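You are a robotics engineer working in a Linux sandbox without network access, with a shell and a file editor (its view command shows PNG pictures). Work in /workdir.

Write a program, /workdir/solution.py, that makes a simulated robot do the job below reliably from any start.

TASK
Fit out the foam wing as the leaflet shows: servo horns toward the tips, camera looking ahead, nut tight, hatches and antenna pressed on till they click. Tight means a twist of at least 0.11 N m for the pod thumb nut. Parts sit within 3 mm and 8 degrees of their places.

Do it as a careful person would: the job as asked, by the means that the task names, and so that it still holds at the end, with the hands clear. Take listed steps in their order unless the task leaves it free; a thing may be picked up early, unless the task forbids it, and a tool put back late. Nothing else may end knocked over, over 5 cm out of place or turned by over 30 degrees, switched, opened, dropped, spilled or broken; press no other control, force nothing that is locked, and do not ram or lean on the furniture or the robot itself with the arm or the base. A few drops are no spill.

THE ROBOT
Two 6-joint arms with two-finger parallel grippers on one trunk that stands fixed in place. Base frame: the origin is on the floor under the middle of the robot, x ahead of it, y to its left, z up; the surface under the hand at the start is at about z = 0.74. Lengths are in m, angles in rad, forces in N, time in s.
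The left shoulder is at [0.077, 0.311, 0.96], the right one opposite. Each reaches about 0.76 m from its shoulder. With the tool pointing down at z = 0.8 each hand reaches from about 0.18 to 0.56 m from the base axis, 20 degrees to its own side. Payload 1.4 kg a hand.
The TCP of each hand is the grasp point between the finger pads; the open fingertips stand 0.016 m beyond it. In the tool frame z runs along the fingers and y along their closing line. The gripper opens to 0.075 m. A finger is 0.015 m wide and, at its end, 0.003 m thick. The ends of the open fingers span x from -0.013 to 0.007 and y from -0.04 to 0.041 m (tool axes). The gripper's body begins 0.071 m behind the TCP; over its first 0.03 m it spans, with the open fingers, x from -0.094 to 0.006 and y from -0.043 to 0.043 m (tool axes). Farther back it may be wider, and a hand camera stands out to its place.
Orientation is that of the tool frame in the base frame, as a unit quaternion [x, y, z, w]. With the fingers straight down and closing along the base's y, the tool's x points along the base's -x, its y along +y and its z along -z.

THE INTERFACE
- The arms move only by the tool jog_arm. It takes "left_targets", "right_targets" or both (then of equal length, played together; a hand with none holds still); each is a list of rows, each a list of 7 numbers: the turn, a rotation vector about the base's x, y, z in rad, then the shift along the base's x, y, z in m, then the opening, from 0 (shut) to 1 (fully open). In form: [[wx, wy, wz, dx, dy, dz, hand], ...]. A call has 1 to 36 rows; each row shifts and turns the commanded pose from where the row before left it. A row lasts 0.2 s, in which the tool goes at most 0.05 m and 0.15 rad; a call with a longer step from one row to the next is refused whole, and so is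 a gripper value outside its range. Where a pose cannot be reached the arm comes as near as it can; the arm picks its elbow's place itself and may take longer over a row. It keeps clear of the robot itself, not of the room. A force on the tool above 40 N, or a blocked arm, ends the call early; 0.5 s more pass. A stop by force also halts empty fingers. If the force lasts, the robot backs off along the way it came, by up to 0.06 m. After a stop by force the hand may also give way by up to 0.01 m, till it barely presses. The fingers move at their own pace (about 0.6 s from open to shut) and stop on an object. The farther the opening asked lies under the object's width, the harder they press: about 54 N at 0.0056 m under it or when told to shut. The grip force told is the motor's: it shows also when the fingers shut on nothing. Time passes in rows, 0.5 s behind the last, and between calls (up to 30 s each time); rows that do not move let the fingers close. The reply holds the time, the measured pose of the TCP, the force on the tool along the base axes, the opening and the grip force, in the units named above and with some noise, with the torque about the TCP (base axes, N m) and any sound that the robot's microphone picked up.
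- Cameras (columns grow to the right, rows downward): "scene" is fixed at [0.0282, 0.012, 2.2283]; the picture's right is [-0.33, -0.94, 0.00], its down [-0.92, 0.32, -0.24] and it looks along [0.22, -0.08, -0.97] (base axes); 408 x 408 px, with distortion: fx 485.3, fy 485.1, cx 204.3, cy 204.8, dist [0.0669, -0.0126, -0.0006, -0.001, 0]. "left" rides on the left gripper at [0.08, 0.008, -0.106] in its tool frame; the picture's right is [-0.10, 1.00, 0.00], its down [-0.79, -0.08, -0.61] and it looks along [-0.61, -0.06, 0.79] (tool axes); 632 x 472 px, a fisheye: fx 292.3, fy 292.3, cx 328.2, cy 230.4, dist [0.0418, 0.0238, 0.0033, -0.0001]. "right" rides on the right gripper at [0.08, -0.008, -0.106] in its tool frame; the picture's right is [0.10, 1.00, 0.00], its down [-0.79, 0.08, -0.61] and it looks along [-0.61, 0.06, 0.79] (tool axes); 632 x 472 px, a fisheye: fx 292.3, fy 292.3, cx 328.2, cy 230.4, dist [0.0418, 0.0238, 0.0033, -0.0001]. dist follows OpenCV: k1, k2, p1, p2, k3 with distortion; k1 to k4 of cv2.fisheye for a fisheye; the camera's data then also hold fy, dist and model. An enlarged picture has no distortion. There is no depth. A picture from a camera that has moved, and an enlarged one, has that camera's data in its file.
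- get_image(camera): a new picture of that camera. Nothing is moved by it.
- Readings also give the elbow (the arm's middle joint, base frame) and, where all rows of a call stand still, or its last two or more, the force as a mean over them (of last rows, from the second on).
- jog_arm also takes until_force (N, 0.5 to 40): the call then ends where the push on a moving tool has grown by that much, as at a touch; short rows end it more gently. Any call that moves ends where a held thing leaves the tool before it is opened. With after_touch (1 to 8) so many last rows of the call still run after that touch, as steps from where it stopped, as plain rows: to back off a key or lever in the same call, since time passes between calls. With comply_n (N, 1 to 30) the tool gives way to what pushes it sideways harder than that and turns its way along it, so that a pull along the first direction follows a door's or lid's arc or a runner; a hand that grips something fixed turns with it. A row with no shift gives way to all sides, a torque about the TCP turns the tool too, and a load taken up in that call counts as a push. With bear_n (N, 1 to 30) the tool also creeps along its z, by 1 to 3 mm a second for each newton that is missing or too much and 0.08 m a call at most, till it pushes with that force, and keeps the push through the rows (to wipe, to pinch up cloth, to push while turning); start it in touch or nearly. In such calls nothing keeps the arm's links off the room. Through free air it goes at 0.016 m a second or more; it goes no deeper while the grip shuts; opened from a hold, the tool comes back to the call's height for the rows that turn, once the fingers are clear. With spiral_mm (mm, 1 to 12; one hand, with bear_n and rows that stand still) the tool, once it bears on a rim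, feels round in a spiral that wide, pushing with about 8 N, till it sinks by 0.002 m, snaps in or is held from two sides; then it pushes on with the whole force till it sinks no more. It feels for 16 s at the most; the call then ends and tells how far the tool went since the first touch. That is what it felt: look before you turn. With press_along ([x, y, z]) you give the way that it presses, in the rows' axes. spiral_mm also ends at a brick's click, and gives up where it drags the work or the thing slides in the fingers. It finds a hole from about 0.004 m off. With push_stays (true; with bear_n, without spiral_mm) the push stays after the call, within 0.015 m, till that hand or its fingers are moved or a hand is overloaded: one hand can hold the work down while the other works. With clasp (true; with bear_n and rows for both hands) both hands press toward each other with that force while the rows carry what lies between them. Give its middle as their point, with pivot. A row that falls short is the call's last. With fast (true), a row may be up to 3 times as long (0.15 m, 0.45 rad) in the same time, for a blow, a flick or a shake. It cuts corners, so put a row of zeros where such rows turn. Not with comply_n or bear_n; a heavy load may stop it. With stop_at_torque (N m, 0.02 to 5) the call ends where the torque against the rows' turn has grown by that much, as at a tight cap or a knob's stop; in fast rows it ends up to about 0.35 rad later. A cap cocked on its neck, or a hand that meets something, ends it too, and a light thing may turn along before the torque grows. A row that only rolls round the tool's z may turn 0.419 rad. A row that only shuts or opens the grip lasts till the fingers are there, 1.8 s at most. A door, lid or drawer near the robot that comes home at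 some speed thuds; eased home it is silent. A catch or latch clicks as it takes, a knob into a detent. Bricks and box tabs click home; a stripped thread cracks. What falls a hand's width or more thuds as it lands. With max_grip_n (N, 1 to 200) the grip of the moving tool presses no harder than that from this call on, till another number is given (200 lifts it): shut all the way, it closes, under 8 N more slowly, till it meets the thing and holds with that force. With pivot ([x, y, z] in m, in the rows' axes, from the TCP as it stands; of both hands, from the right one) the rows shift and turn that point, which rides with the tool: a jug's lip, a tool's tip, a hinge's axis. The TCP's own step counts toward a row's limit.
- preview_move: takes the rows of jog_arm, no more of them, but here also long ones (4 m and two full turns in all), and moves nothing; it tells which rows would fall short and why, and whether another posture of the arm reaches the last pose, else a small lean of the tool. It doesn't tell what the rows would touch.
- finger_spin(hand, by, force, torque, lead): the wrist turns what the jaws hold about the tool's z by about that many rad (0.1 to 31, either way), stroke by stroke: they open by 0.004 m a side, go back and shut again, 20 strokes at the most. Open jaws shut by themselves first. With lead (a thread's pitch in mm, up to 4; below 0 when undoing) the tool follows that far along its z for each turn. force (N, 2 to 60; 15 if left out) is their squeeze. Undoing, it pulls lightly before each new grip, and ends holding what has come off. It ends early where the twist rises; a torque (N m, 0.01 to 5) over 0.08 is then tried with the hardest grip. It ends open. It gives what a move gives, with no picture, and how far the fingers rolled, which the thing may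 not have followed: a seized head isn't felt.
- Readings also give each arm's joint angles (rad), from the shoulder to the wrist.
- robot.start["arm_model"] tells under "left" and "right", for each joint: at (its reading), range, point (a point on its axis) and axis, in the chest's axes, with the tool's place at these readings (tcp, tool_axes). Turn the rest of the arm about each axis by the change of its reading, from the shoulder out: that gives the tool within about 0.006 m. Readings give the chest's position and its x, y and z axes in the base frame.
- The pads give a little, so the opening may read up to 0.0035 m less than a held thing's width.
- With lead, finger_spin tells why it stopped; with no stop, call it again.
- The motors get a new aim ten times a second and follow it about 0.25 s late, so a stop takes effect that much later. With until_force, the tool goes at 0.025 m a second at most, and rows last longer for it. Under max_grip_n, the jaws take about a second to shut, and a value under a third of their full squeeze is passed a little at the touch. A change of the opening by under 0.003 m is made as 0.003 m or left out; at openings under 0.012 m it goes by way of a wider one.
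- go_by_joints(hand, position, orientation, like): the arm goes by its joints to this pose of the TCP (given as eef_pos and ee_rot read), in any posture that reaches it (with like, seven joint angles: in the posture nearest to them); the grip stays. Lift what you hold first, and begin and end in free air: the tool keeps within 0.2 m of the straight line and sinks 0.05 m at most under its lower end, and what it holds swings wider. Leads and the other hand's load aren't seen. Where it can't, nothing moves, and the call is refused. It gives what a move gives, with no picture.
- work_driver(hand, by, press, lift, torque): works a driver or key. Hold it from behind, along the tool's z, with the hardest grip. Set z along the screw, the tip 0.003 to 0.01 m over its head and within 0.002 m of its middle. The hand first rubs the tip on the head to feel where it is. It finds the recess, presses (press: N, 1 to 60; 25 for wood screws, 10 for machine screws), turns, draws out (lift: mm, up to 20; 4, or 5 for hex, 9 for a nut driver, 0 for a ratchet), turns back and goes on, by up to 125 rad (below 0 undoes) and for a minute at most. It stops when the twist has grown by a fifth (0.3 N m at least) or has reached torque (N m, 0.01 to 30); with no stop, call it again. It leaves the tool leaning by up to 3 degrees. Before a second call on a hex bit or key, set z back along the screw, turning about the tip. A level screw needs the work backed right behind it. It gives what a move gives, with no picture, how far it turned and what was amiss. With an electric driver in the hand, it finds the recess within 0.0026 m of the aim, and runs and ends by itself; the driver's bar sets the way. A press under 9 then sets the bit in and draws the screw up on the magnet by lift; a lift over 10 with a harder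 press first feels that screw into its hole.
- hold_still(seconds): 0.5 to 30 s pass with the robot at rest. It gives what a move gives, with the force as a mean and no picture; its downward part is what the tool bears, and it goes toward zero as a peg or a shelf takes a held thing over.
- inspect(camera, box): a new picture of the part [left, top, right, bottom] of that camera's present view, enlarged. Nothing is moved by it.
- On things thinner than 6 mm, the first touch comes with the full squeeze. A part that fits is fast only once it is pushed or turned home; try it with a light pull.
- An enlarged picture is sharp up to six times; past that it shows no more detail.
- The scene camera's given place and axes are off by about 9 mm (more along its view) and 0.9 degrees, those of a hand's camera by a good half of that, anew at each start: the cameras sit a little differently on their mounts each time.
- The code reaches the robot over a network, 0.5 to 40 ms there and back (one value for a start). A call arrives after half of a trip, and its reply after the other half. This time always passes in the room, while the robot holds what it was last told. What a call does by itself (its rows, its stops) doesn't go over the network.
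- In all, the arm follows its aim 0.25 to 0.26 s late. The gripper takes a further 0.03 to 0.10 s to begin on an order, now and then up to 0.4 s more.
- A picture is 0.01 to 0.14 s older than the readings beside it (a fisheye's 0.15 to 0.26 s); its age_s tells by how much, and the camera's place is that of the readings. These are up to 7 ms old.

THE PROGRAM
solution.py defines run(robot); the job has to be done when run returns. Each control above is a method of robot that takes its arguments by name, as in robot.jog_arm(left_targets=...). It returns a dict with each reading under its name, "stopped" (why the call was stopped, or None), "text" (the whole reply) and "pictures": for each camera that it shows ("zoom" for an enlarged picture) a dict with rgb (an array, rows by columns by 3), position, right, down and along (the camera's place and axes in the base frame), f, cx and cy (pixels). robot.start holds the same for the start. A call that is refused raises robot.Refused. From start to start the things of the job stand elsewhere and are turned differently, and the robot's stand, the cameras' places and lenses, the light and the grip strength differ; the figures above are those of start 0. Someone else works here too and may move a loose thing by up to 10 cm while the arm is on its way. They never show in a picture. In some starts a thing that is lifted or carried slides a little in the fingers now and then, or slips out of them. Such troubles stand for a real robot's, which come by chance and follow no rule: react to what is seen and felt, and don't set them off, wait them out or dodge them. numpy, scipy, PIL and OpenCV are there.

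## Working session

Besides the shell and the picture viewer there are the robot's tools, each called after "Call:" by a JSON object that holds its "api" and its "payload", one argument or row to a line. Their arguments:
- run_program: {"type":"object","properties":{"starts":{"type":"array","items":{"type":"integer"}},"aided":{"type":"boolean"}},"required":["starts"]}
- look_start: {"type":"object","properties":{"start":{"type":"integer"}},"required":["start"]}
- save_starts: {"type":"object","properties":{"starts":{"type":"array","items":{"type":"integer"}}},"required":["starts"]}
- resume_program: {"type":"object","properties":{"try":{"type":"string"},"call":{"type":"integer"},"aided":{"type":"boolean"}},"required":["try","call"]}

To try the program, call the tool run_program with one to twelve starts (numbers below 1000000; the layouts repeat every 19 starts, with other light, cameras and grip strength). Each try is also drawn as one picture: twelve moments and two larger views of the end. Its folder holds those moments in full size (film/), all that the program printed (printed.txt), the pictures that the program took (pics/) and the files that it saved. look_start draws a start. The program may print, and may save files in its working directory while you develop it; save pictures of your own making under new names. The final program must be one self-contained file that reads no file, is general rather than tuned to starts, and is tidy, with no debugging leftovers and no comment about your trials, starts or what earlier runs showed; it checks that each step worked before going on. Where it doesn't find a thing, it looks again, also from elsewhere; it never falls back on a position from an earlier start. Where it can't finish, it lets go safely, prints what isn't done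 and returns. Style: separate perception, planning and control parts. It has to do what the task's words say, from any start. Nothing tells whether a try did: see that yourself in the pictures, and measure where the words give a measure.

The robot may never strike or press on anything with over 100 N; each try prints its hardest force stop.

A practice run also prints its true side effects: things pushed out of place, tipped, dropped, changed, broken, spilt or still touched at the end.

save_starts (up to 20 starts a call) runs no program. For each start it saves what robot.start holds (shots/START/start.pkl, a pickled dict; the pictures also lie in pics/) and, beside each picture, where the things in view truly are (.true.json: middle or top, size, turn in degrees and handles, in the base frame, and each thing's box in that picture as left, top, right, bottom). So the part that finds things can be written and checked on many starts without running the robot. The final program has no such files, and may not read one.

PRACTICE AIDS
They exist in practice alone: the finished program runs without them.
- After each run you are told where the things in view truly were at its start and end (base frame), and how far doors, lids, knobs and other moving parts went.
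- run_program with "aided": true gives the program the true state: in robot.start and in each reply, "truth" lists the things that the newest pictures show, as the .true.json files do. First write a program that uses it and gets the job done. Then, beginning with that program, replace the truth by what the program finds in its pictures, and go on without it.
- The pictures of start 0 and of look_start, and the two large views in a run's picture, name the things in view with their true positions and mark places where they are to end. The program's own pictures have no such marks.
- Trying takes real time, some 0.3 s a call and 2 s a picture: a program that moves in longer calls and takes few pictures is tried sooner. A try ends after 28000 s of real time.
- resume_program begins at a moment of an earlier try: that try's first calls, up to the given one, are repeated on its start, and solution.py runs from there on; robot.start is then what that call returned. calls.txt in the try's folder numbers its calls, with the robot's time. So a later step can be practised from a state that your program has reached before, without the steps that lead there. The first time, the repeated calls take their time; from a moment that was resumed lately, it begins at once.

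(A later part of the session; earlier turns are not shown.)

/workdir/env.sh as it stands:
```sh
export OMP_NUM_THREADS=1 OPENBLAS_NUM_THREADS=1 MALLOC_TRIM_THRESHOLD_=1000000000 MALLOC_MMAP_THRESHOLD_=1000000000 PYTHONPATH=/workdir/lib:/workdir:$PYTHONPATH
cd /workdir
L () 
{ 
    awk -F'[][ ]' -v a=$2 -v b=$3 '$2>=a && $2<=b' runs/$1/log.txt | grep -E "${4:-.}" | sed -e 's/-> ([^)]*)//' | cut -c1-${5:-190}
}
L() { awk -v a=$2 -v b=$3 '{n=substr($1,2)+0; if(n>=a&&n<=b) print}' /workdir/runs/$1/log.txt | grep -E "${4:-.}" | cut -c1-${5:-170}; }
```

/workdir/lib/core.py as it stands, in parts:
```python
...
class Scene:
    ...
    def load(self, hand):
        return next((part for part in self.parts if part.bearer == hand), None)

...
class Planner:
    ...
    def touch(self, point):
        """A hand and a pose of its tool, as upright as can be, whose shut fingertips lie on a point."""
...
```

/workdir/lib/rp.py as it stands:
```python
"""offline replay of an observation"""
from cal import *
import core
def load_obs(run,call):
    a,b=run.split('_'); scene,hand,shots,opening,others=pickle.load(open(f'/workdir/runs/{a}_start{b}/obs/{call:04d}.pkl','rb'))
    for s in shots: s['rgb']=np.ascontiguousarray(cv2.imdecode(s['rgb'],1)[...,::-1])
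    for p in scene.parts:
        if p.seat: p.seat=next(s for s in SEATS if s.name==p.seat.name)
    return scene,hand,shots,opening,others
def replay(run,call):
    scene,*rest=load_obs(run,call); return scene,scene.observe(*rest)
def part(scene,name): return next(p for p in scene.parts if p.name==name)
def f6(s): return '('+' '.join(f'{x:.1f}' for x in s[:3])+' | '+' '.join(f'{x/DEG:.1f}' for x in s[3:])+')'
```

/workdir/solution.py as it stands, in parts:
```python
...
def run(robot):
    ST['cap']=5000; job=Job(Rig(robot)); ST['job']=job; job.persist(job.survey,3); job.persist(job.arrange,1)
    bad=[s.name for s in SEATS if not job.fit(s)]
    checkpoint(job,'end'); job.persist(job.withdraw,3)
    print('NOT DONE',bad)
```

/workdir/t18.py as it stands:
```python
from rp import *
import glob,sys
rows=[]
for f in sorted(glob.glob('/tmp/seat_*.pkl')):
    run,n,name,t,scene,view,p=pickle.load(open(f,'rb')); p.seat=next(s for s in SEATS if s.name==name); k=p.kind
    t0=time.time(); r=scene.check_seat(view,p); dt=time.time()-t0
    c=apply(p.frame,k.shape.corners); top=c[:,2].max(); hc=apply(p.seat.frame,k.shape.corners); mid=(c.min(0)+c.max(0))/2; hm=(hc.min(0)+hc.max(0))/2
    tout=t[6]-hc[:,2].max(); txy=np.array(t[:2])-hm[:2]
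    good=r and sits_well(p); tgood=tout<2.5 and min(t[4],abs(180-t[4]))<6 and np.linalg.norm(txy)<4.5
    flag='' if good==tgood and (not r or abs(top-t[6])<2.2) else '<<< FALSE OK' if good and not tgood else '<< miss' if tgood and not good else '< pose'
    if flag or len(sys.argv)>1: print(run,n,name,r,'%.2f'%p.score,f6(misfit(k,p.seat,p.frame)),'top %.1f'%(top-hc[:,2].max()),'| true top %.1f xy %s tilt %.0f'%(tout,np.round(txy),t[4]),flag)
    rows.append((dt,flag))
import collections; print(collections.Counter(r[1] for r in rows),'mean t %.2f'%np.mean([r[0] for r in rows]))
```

View /workdir/v/a.png

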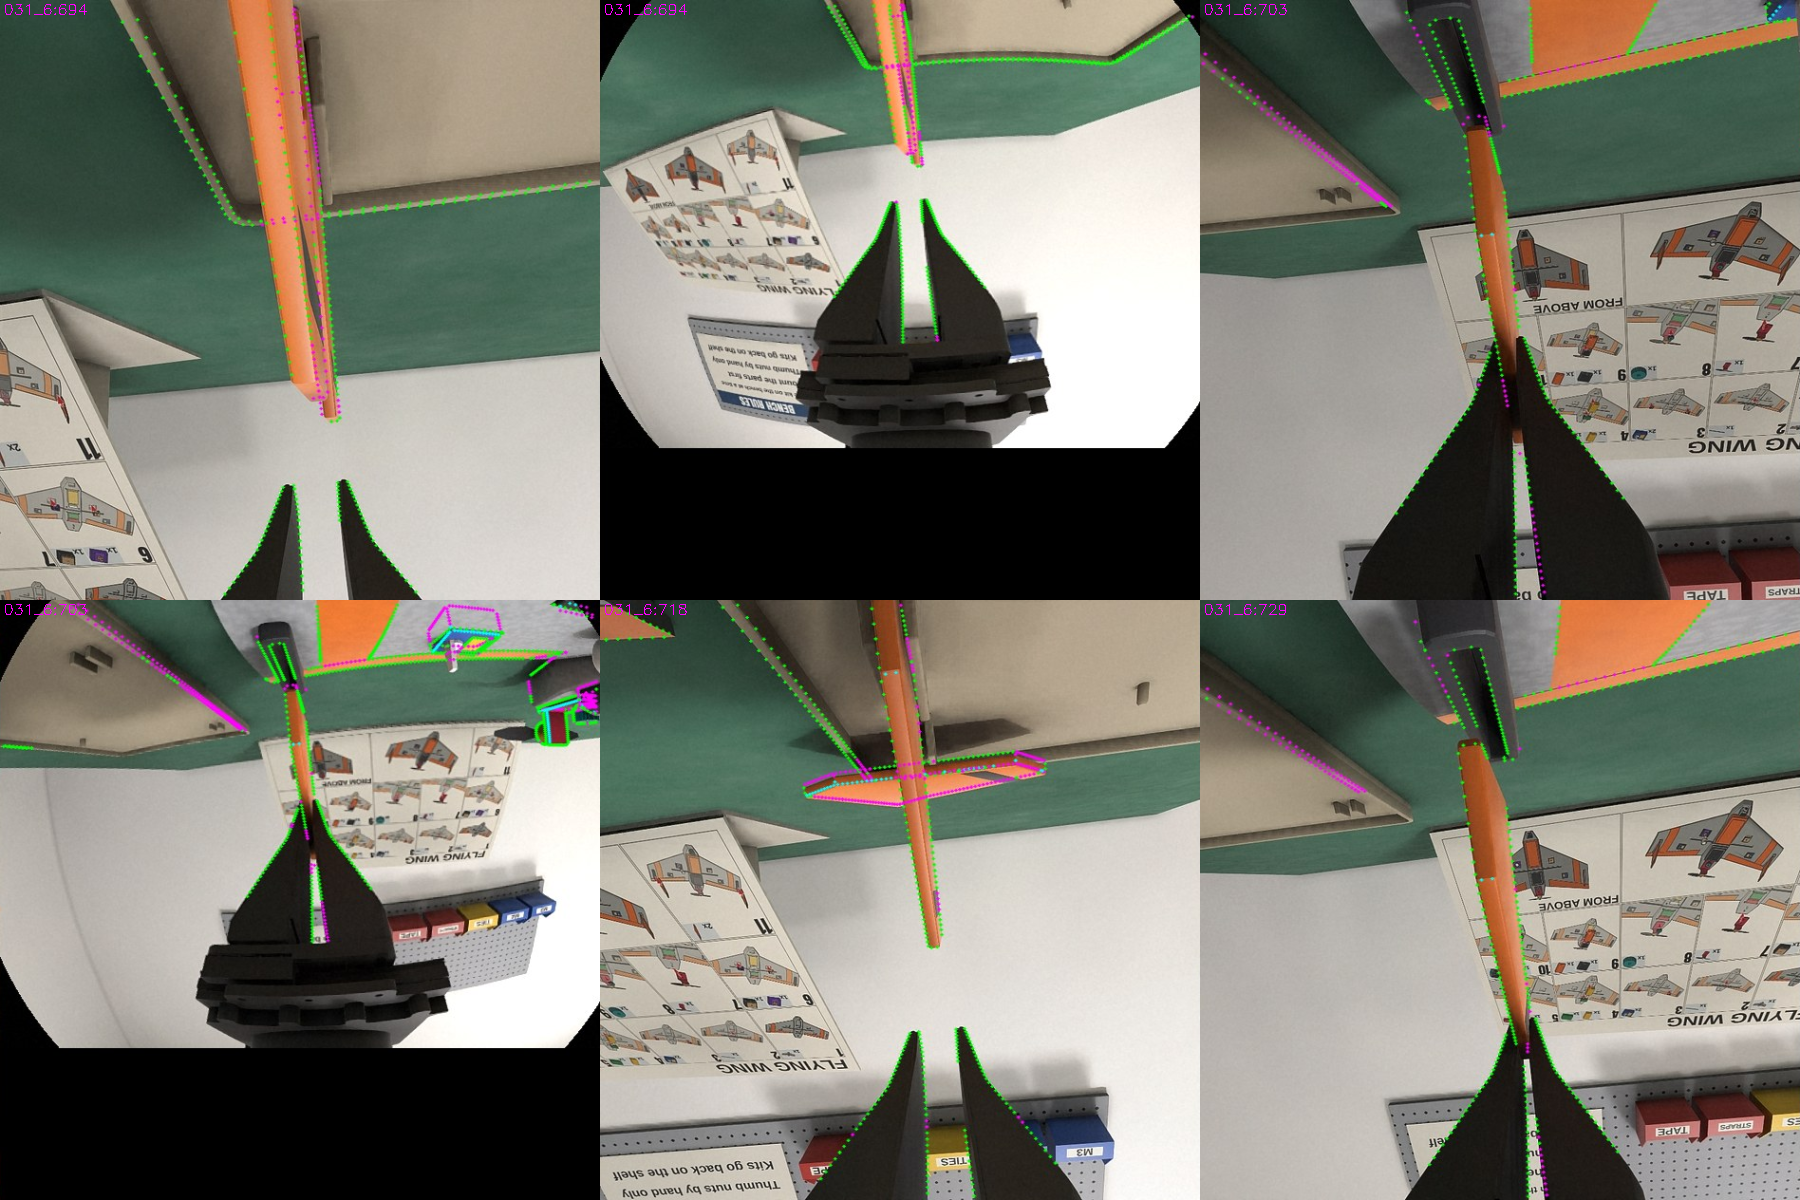

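```bash
cd /workdir; source env.sh; python3 t18.py | cut -c1-150; grep -h -o '"name": "[^"]*"' shots/0/pics/*.true.json | sort -u | wc -l; python3 - <<'EOF'
import glob,json
s=set()
for f in glob.glob('/workdir/shots/*/pics/*.true.json'):
    d=json.load(open(f)); d=d if isinstance(d,list) else d.get('things',[])
    s|={t['name'] for t in d}
print(s)
EOF
```

```text
026_13 352 tail hatch True 0.55 (0.2 -0.9 1.7 | -2.1 -0.6 -1.4) top 2.8 | true top 0.0 xy [0. 0.] tilt 0 << miss
026_13 366 tail hatch True 0.57 (0.2 -0.9 1.8 | -2.1 -0.6 -1.3) top 2.9 | true top 0.0 xy [0. 1.] tilt 0 << miss
026_6 422 tail hatch True 0.55 (0.3 -1.2 2.3 | -2.6 -0.8 -1.0) top 3.7 | true top 0.0 xy [0. 1.] tilt 0 << miss
026_6 58 video transmitter True 0.67 (0.7 0.4 1.7 | 8.6 -2.0 -0.4) top 1.8 | true top 0.0 xy [1. 0.] tilt 0 << miss
027_13 149 tail hatch True 0.77 (-1.0 0.1 1.4 | 0.4 2.5 0.2) top 2.6 | true top 1.0 xy [ 1. -0.] tilt 0 << miss
027_13 174 tail hatch True 0.69 (-1.1 -1.5 -0.8 | -2.3 -1.7 1.0) top 0.8 | true top 3.0 xy [-0. -0.] tilt 2 <<< FALSE OK
027_2 124 video transmitter True 0.69 (-0.6 0.5 2.2 | -0.6 1.1 0.3) top 2.2 | true top -1.0 xy [ 0. -0.] tilt 0 << miss
027_9 225 camera True 0.63 (1.3 -3.6 4.2 | -25.9 -2.4 0.3) top 3.6 | true top 6.1 xy [1. 2.] tilt 32 < pose
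027_9 228 camera True 0.65 (0.7 -2.0 1.1 | -28.3 -0.5 0.8) top 0.2 | true top 6.1 xy [1. 2.] tilt 32 < pose
027_9 239 camera True 0.69 (1.3 -5.0 3.2 | -32.3 -1.3 0.0) top 2.0 | true top 6.1 xy [1. 2.] tilt 32 < pose
027_9 242 camera True 0.65 (0.8 -3.4 1.4 | -23.0 1.1 1.6) top 0.8 | true top 6.1 xy [1. 2.] tilt 32 < pose
027_9 246 camera True 0.66 (0.9 -5.1 4.1 | -30.6 -0.7 0.6) top 3.0 | true top 6.1 xy [1. 2.] tilt 32 < pose
030_11 166 right servo True 0.82 (2.8 0.1 3.9 | 0.3 -20.8 0.0) top 3.0 | true top 6.0 xy [-2. -1.] tilt 21 < pose
030_11 170 right servo True 0.79 (0.3 0.3 2.8 | 0.7 -6.0 1.9) top 2.8 | true top 6.0 xy [-2. -1.] tilt 21 < pose
030_11 184 right servo True 0.85 (2.2 0.7 2.0 | 0.6 -20.4 0.4) top 1.1 | true top 6.0 xy [-2. -0.] tilt 22 < pose
030_11 195 right servo True 0.85 (1.9 0.2 4.0 | -0.1 -16.5 0.1) top 3.5 | true top 6.0 xy [-2. -0.] tilt 21 < pose
030_11 198 right servo True 0.85 (2.2 0.9 2.1 | 0.3 -20.2 0.2) top 1.2 | true top 6.0 xy [-2. -0.] tilt 21 < pose
031_11 75 spar True 0.87 (-0.4 -0.3 0.7 | -0.5 -0.4 -0.0) top 1.6 | true top 17.0 xy [5. 4.] tilt 0 <<< FALSE OK
031_11 765 camera False 0.74 (0.0 0.0 0.0 | 0.0 0.0 0.0) top 0.0 | true top 0.1 xy [-0.  1.] tilt 0 << miss
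031_13 39 spar True 0.80 (-0.2 -0.2 0.5 | -0.5 -0.3 -0.1) top 1.5 | true top 11.0 xy [0. 2.] tilt 5 <<< FALSE OK
031_13 398 video transmitter True 0.68 (0.3 -0.9 4.4 | -22.8 -4.1 2.2) top 3.5 | true top 8.0 xy [-0.  1.] tilt 19 < pose
031_13 402 video transmitter True 0.66 (0.4 -1.7 3.0 | -18.9 0.2 -0.2) top 2.5 | true top 8.0 xy [-0.  1.] tilt 19 < pose
031_13 430 video transmitter True 0.70 (0.6 -0.9 3.5 | -7.3 -7.3 2.1) top 3.6 | true top 8.0 xy [-0.  2.] tilt 19 < pose
031_13 433 video transmitter True 0.74 (-0.4 -1.0 5.7 | -11.7 -0.3 0.6) top 5.6 | true top 8.0 xy [-0.  2.] tilt 19 < pose
031_13 475 video transmitter True 0.70 (-0.5 0.2 2.4 | 4.1 1.5 0.2) top 2.5 | true top 0.0 xy [1. 0.] tilt 0 << miss
031_13 478 video transmitter True 0.68 (0.3 0.5 2.8 | -1.2 -12.5 1.5) top 2.8 | true top 0.0 xy [1. 0.] tilt 0 << miss
031_13 489 video transmitter True 0.66 (-1.1 -0.6 4.8 | 3.5 1.1 0.2) top 4.9 | true top 0.0 xy [1. 0.] tilt 0 << miss
031_13 492 video transmitter True 0.68 (-1.3 -0.5 3.4 | -12.6 2.7 -1.8) top 3.3 | true top 0.0 xy [1. 0.] tilt 0 << miss
031_13 503 video transmitter True 0.73 (-0.9 1.3 3.7 | 18.4 4.3 0.5) top 3.2 | true top 0.0 xy [1. 0.] tilt 0 << miss
031_13 506 video transmitter True 0.71 (-0.2 0.6 3.1 | -0.4 -10.3 0.7) top 3.1 | true top 0.0 xy [1. 0.] tilt 0 << miss
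031_13 521 video transmitter True 0.75 (-1.3 -0.2 3.8 | 0.9 8.3 0.1) top 3.8 | true top 0.0 xy [ 0. -0.] tilt 0 << miss
031_13 533 video transmitter True 0.56 (-4.7 -1.1 6.5 | -1.4 0.1 0.4) top 6.5 | true top 0.0 xy [-1.  0.] tilt 0 << miss
031_13 970 left fin True 0.66 (-1.0 -0.0 0.7 | -0.2 0.9 0.4) top 0.4 | true top 8.7 xy [2. 2.] tilt 7 <<< FALSE OK
031_6 686 camera False 0.00 (0.0 0.0 0.0 | 0.0 0.0 0.0) top 0.0 | true top 0.1 xy [1. 1.] tilt 0 << miss
031_6 761 right fin True 0.53 (0.7 -2.4 18.2 | 1.2 -0.5 -1.6) top 18.5 | true top -0.3 xy [-2. -2.] tilt 2 << miss
031_7 304 satellite receiver True 0.59 (3.5 -1.4 3.9 | -1.3 -27.2 0.3) top 6.2 | true top 9.0 xy [-1. -1.] tilt 30 < pose
031_7 307 satellite receiver True 0.85 (3.2 0.2 3.1 | -0.7 -23.0 1.8) top 5.2 | true top 9.0 xy [-1. -1.] tilt 30 < pose
031_7 645 camera False 0.00 (0.0 0.0 0.0 | 0.0 0.0 0.0) top 0.0 | true top 0.1 xy [ 1. -1.] tilt 0 << miss
Counter({'': 140, '<< miss': 18, '< pose': 16, '<<< FALSE OK': 4}) mean t 0.51
14
{'foam wing', 'wing battery', 'radio receiver', 'video transmitter', 'motor pod', 'autopilot module', 'servo', 'tail hatch', 'carbon spar', 'satellite receiver', 'pod thumb nut', 'motor driver', 'wing fin', 'wing camera', 'nose hatch'}
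```

```bash
cd /workdir; source env.sh
sed -n 1,75p src/b_shapes.py; sed -n '200,262p' src/c_catalogue.py; grep -n "def colour_score" -A28 src/e_search.py
```

```text
class Solid:
    """A convex body lofted through rings of corners and grown by a rounding radius."""

    def __init__(self, rings, colour, radius=0.0, creases=True, outline=True):
        self.rings = np.array(rings, float)
        self.colour, self.radius, self.creases, self.outline = colour, radius, creases, outline
        self.corners = self.rings.reshape(-1, 3)
        count, sides = self.rings.shape[:2]
        index = np.arange(count * sides).reshape(count, sides)
        faces = [[index[i, j], index[i, (j + 1) % sides], index[i + 1, (j + 1) % sides], index[i + 1, j]]
                 for i in range(count - 1) for j in range(sides)] + [list(index[0][::-1]), list(index[-1])]
        normals, offsets, owners = [], [], {}
        for number, face in enumerate(faces):
            corners = self.corners[face]
            normal = unit(np.cross(corners, np.roll(corners, -1, 0)).sum(0))
            normal *= np.sign(normal @ (corners.mean(0) - self.corners.mean(0)))
            normals.append(normal)
            offsets.append((self.corners @ normal).max() + radius)
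            for a, b in zip(face, face[1:] + face[:1]):
                owners.setdefault((min(a, b), max(a, b)), []).append(number)
        self.normals, self.offsets = np.array(normals), np.array(offsets)
        self.low, self.high = self.corners.min(0) - radius, self.corners.max(0) + radius
        self.edges = np.array([ends + tuple(pair) for ends, pair in owners.items()])

    def moved(self, frame):
        return Solid(apply(frame, self.rings), self.colour, self.radius, self.creases, self.outline)


def rectangle(x0, x1, y0, y1, z):
    return [(x0, y0, z), (x1, y0, z), (x1, y1, z), (x0, y1, z)]


def box(x0, x1, y0, y1, z0, z1, colour, radius=0.0, **options):
    r = radius
    return Solid([rectangle(x0 + r, x1 - r, y0 + r, y1 - r, z) for z in (z0 + r, z1 - r)], colour, r, **options)


def block(length, width, z0, z1, colour, radius=0.0, **options):
    return box(-length / 2, length / 2, -width / 2, width / 2, z0, z1, colour, radius, **options)


def octagon(x0, x1, half_width, corner, z):
    side = [(x0, corner - half_width, z), (x0 + corner, -half_width, z),
            (x1 - corner, -half_width, z), (x1, corner - half_width, z)]
    return np.vstack([side, mirrored(side)])


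def circle(x, y, z, radius, sides=20):
    angles = np.arange(sides) * 2 * np.pi / sides
    return np.c_[x + radius * np.cos(angles), y + radius * np.sin(angles), np.full(sides, z)]


def lathe(profile, colour, x=0.0, y=0.0, sides=20, **options):
    """A body of revolution about an upright axis; the profile lists (radius, height)."""
    return Solid([circle(x, y, z, radius, sides) for radius, z in profile], colour, **options)


def mirrored(points):
    return np.array(points, float)[::-1] * (1, -1, 1)


@dataclass
class Marking:
    """A line on a surface.  Seen from the side `facing`, the colour lies to its left."""
    points: np.ndarray
    colour: str
    closed: bool = True
    facing: tuple = (0, 0, 1)
    slack: float = 0.1


class Shape:
    """Solids and markings in one frame, with points spread along all their edges."""

    def __init__(self, solids, markings=(), spacing=1.5):
class Grip:
    """Two opposite faces to hold a part by, given by the box between them."""
    axis: int               # the fingers close along this axis of the part
    low: tuple
    high: tuple


class Kind:
    """A kind of part.  It is the same after a turn of 360 / `turns` degrees about z, and also upside
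    down if it is reversible.  `lettering` gives the half sizes of the print on its top.  A thin part
    shows only its edge to the camera of the hand that holds it.  One that topples stands on a narrow
    foot.  `knobs` are the points to press it on."""

    def __init__(self, shape, colour, turns, grips, lettering=None, reversible=False, thin=False, topples=False, tray="left", knobs=None):
        self.shape, self.colour, self.turns, self.grips = shape, colour, turns, grips
        self.lettering, self.thin, self.topples, self.tray = lettering, thin, topples, tray
        self.knobs = np.array(knobs or [(0, 0, shape.high[2])], float)
        self.symmetries = [turn(Z, 2 * np.pi * step / turns) for step in range(turns)]
        if reversible:
            self.symmetries += [shift(0, 0, shape.high[2]) @ turn(Y, np.pi) @ other for other in self.symmetries]
        square = abs(2 * shape.high[0] - shape.high[2]) < 2
        self.lookalikes = [shift(*shape.middle) @ turn(Y, angle * DEG) @ shift(*-shape.middle)
                           for angle in range(0, 360 if lettering else 1, 90 if square else 180)]
        coloured = np.vstack([solid.corners for solid in shape.solids if solid.colour == colour])
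        self.spot, self.spot_size = (coloured.min(0) + coloured.max(0)) / 2, np.sort(np.ptp(coloured, axis=0) + 2)
        hull = ConvexHull(shape.corners).equations
        volumes = [np.prod(np.ptp(solid.corners, axis=0) + 2 * solid.radius) for solid in shape.solids]
        self.centre = np.average([solid.corners.mean(0) for solid in shape.solids], 0, volumes)
        heights = -(hull @ np.r_[self.centre, 1])
        self.rests = [-Z]       # the directions of the part that can point down
        for down in (X, -X, Y, -Y, Z):
            for _ in range(8):
                face = (heights / np.maximum(hull[:, :3] @ down, 1e-9)).argmin()
                down = hull[face, :3]
            if heights[face] < 3 * heights.min() and all(
                    symmetry[:3, :3] @ down @ rest < 0.9 for rest in self.rests for symmetry in self.symmetries):
                self.rests.append(down)

    def resting(self, down, angle, x, y, floor):
        """The pose with `down` pointing down, turned by an angle, and with its coloured spot above (x, y)."""
        axis = np.cross(down, -Z)
        frame = turn(Z, angle) @ turn(unit(axis) if axis @ axis > 1e-9 else Y, math.acos(np.clip(-down[2], -1, 1)))
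        spot = apply(frame, self.spot)
        return shift(x - spot[0], y - spot[1], floor - apply(frame, self.shape.corners)[:, 2].min()) @ frame


def box_grips(length, width, height, inset):
    """The pairs of faces of a block, with edges rounded by `inset`, that fit between the fingers."""
    low, high = np.array([-length / 2, -width / 2, 0]), np.array([length / 2, width / 2, height])
    return [Grip(axis, low + inset * (1 - way), high - inset * (1 - way)) for axis, way in enumerate(np.eye(3))
            if (high - low)[axis] < FULL_OPENING - 9]


def plain_kind(length, width, height, colour, radius, lettering):
    return Kind(Shape([block(length, width, 0, height, colour, radius)]), colour, 2,
                box_grips(length, width, height, radius), lettering)


WING = make_wing()
WING_BODY = make_wing_body()
TRAY = make_tray()
TRAY_LABEL = Shape([box(-143, -131, -50, 50, 0, TRAY_FLOOR, "white")], spacing=50)
LEAFLET = make_leaflet()
198:def colour_score(view, kind, frame):
199-    return Patch(view, kind, apply(frame, kind.spot), 0).scores(frame).max()
200-
201-
202-def poses_near(view, kind, point, floor, down, slack):
203-    """Poses of a part near a line of sight with `down` pointing down, best first, each with its colour score."""
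204-    eye, height = view.camera[:3, 3], apply(kind.resting(down, 0, 0, 0, floor), kind.spot)[2]
205-    spot = eye + (point - eye) * (height - eye[2]) / (point[2] - eye[2])
206-    patch = Patch(view, kind, spot, slack)
207-    period = 2 * np.pi / (kind.turns if abs(down[2]) > 0.99 else 1)
208-    angles = np.linspace(0, period, math.ceil(period * patch.half / 4.5), endpoint=False)
209-    tried = [patch.best_shift(kind.resting(down, angle, *spot[:2], floor)) for angle in angles]
210-    peaks = [this for number, this in enumerate(tried)
211-             if this[0] >= max(tried[number - 1][0], tried[(number + 1) % len(tried)][0])]
212-    return sorted(peaks, key=lambda entry: -entry[0])
213-
214-
215-def resting_doubt(kind, frame, slide, spin, lift, lean):
216-    """The covariance of a lying part's pose: in mm and degrees along the table, then off it."""
217-    carry = adjoint(inv(frame) @ shift(*apply(frame, kind.centre)))
218-    return carry @ spread((slide, slide, lift), (lean, lean, spin)) @ carry.T
219-
220-
221-def levelled(kind, frame):
222-    """A lying part's pose without the leans that are too slight to be told from none."""
223-    up, half = frame[2, :3].copy(), (kind.shape.high - kind.shape.low) / 2
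224-    up[np.abs(up) < np.maximum(0.05, np.minimum(1 / np.maximum(half, half[np.abs(up).argmax()]), 0.2))] = 0
225-    return frame @ shift(*kind.shape.middle) @ turn(np.cross(unit(up), frame[2, :3])) @ shift(*-kind.shape.middle)
226-
```

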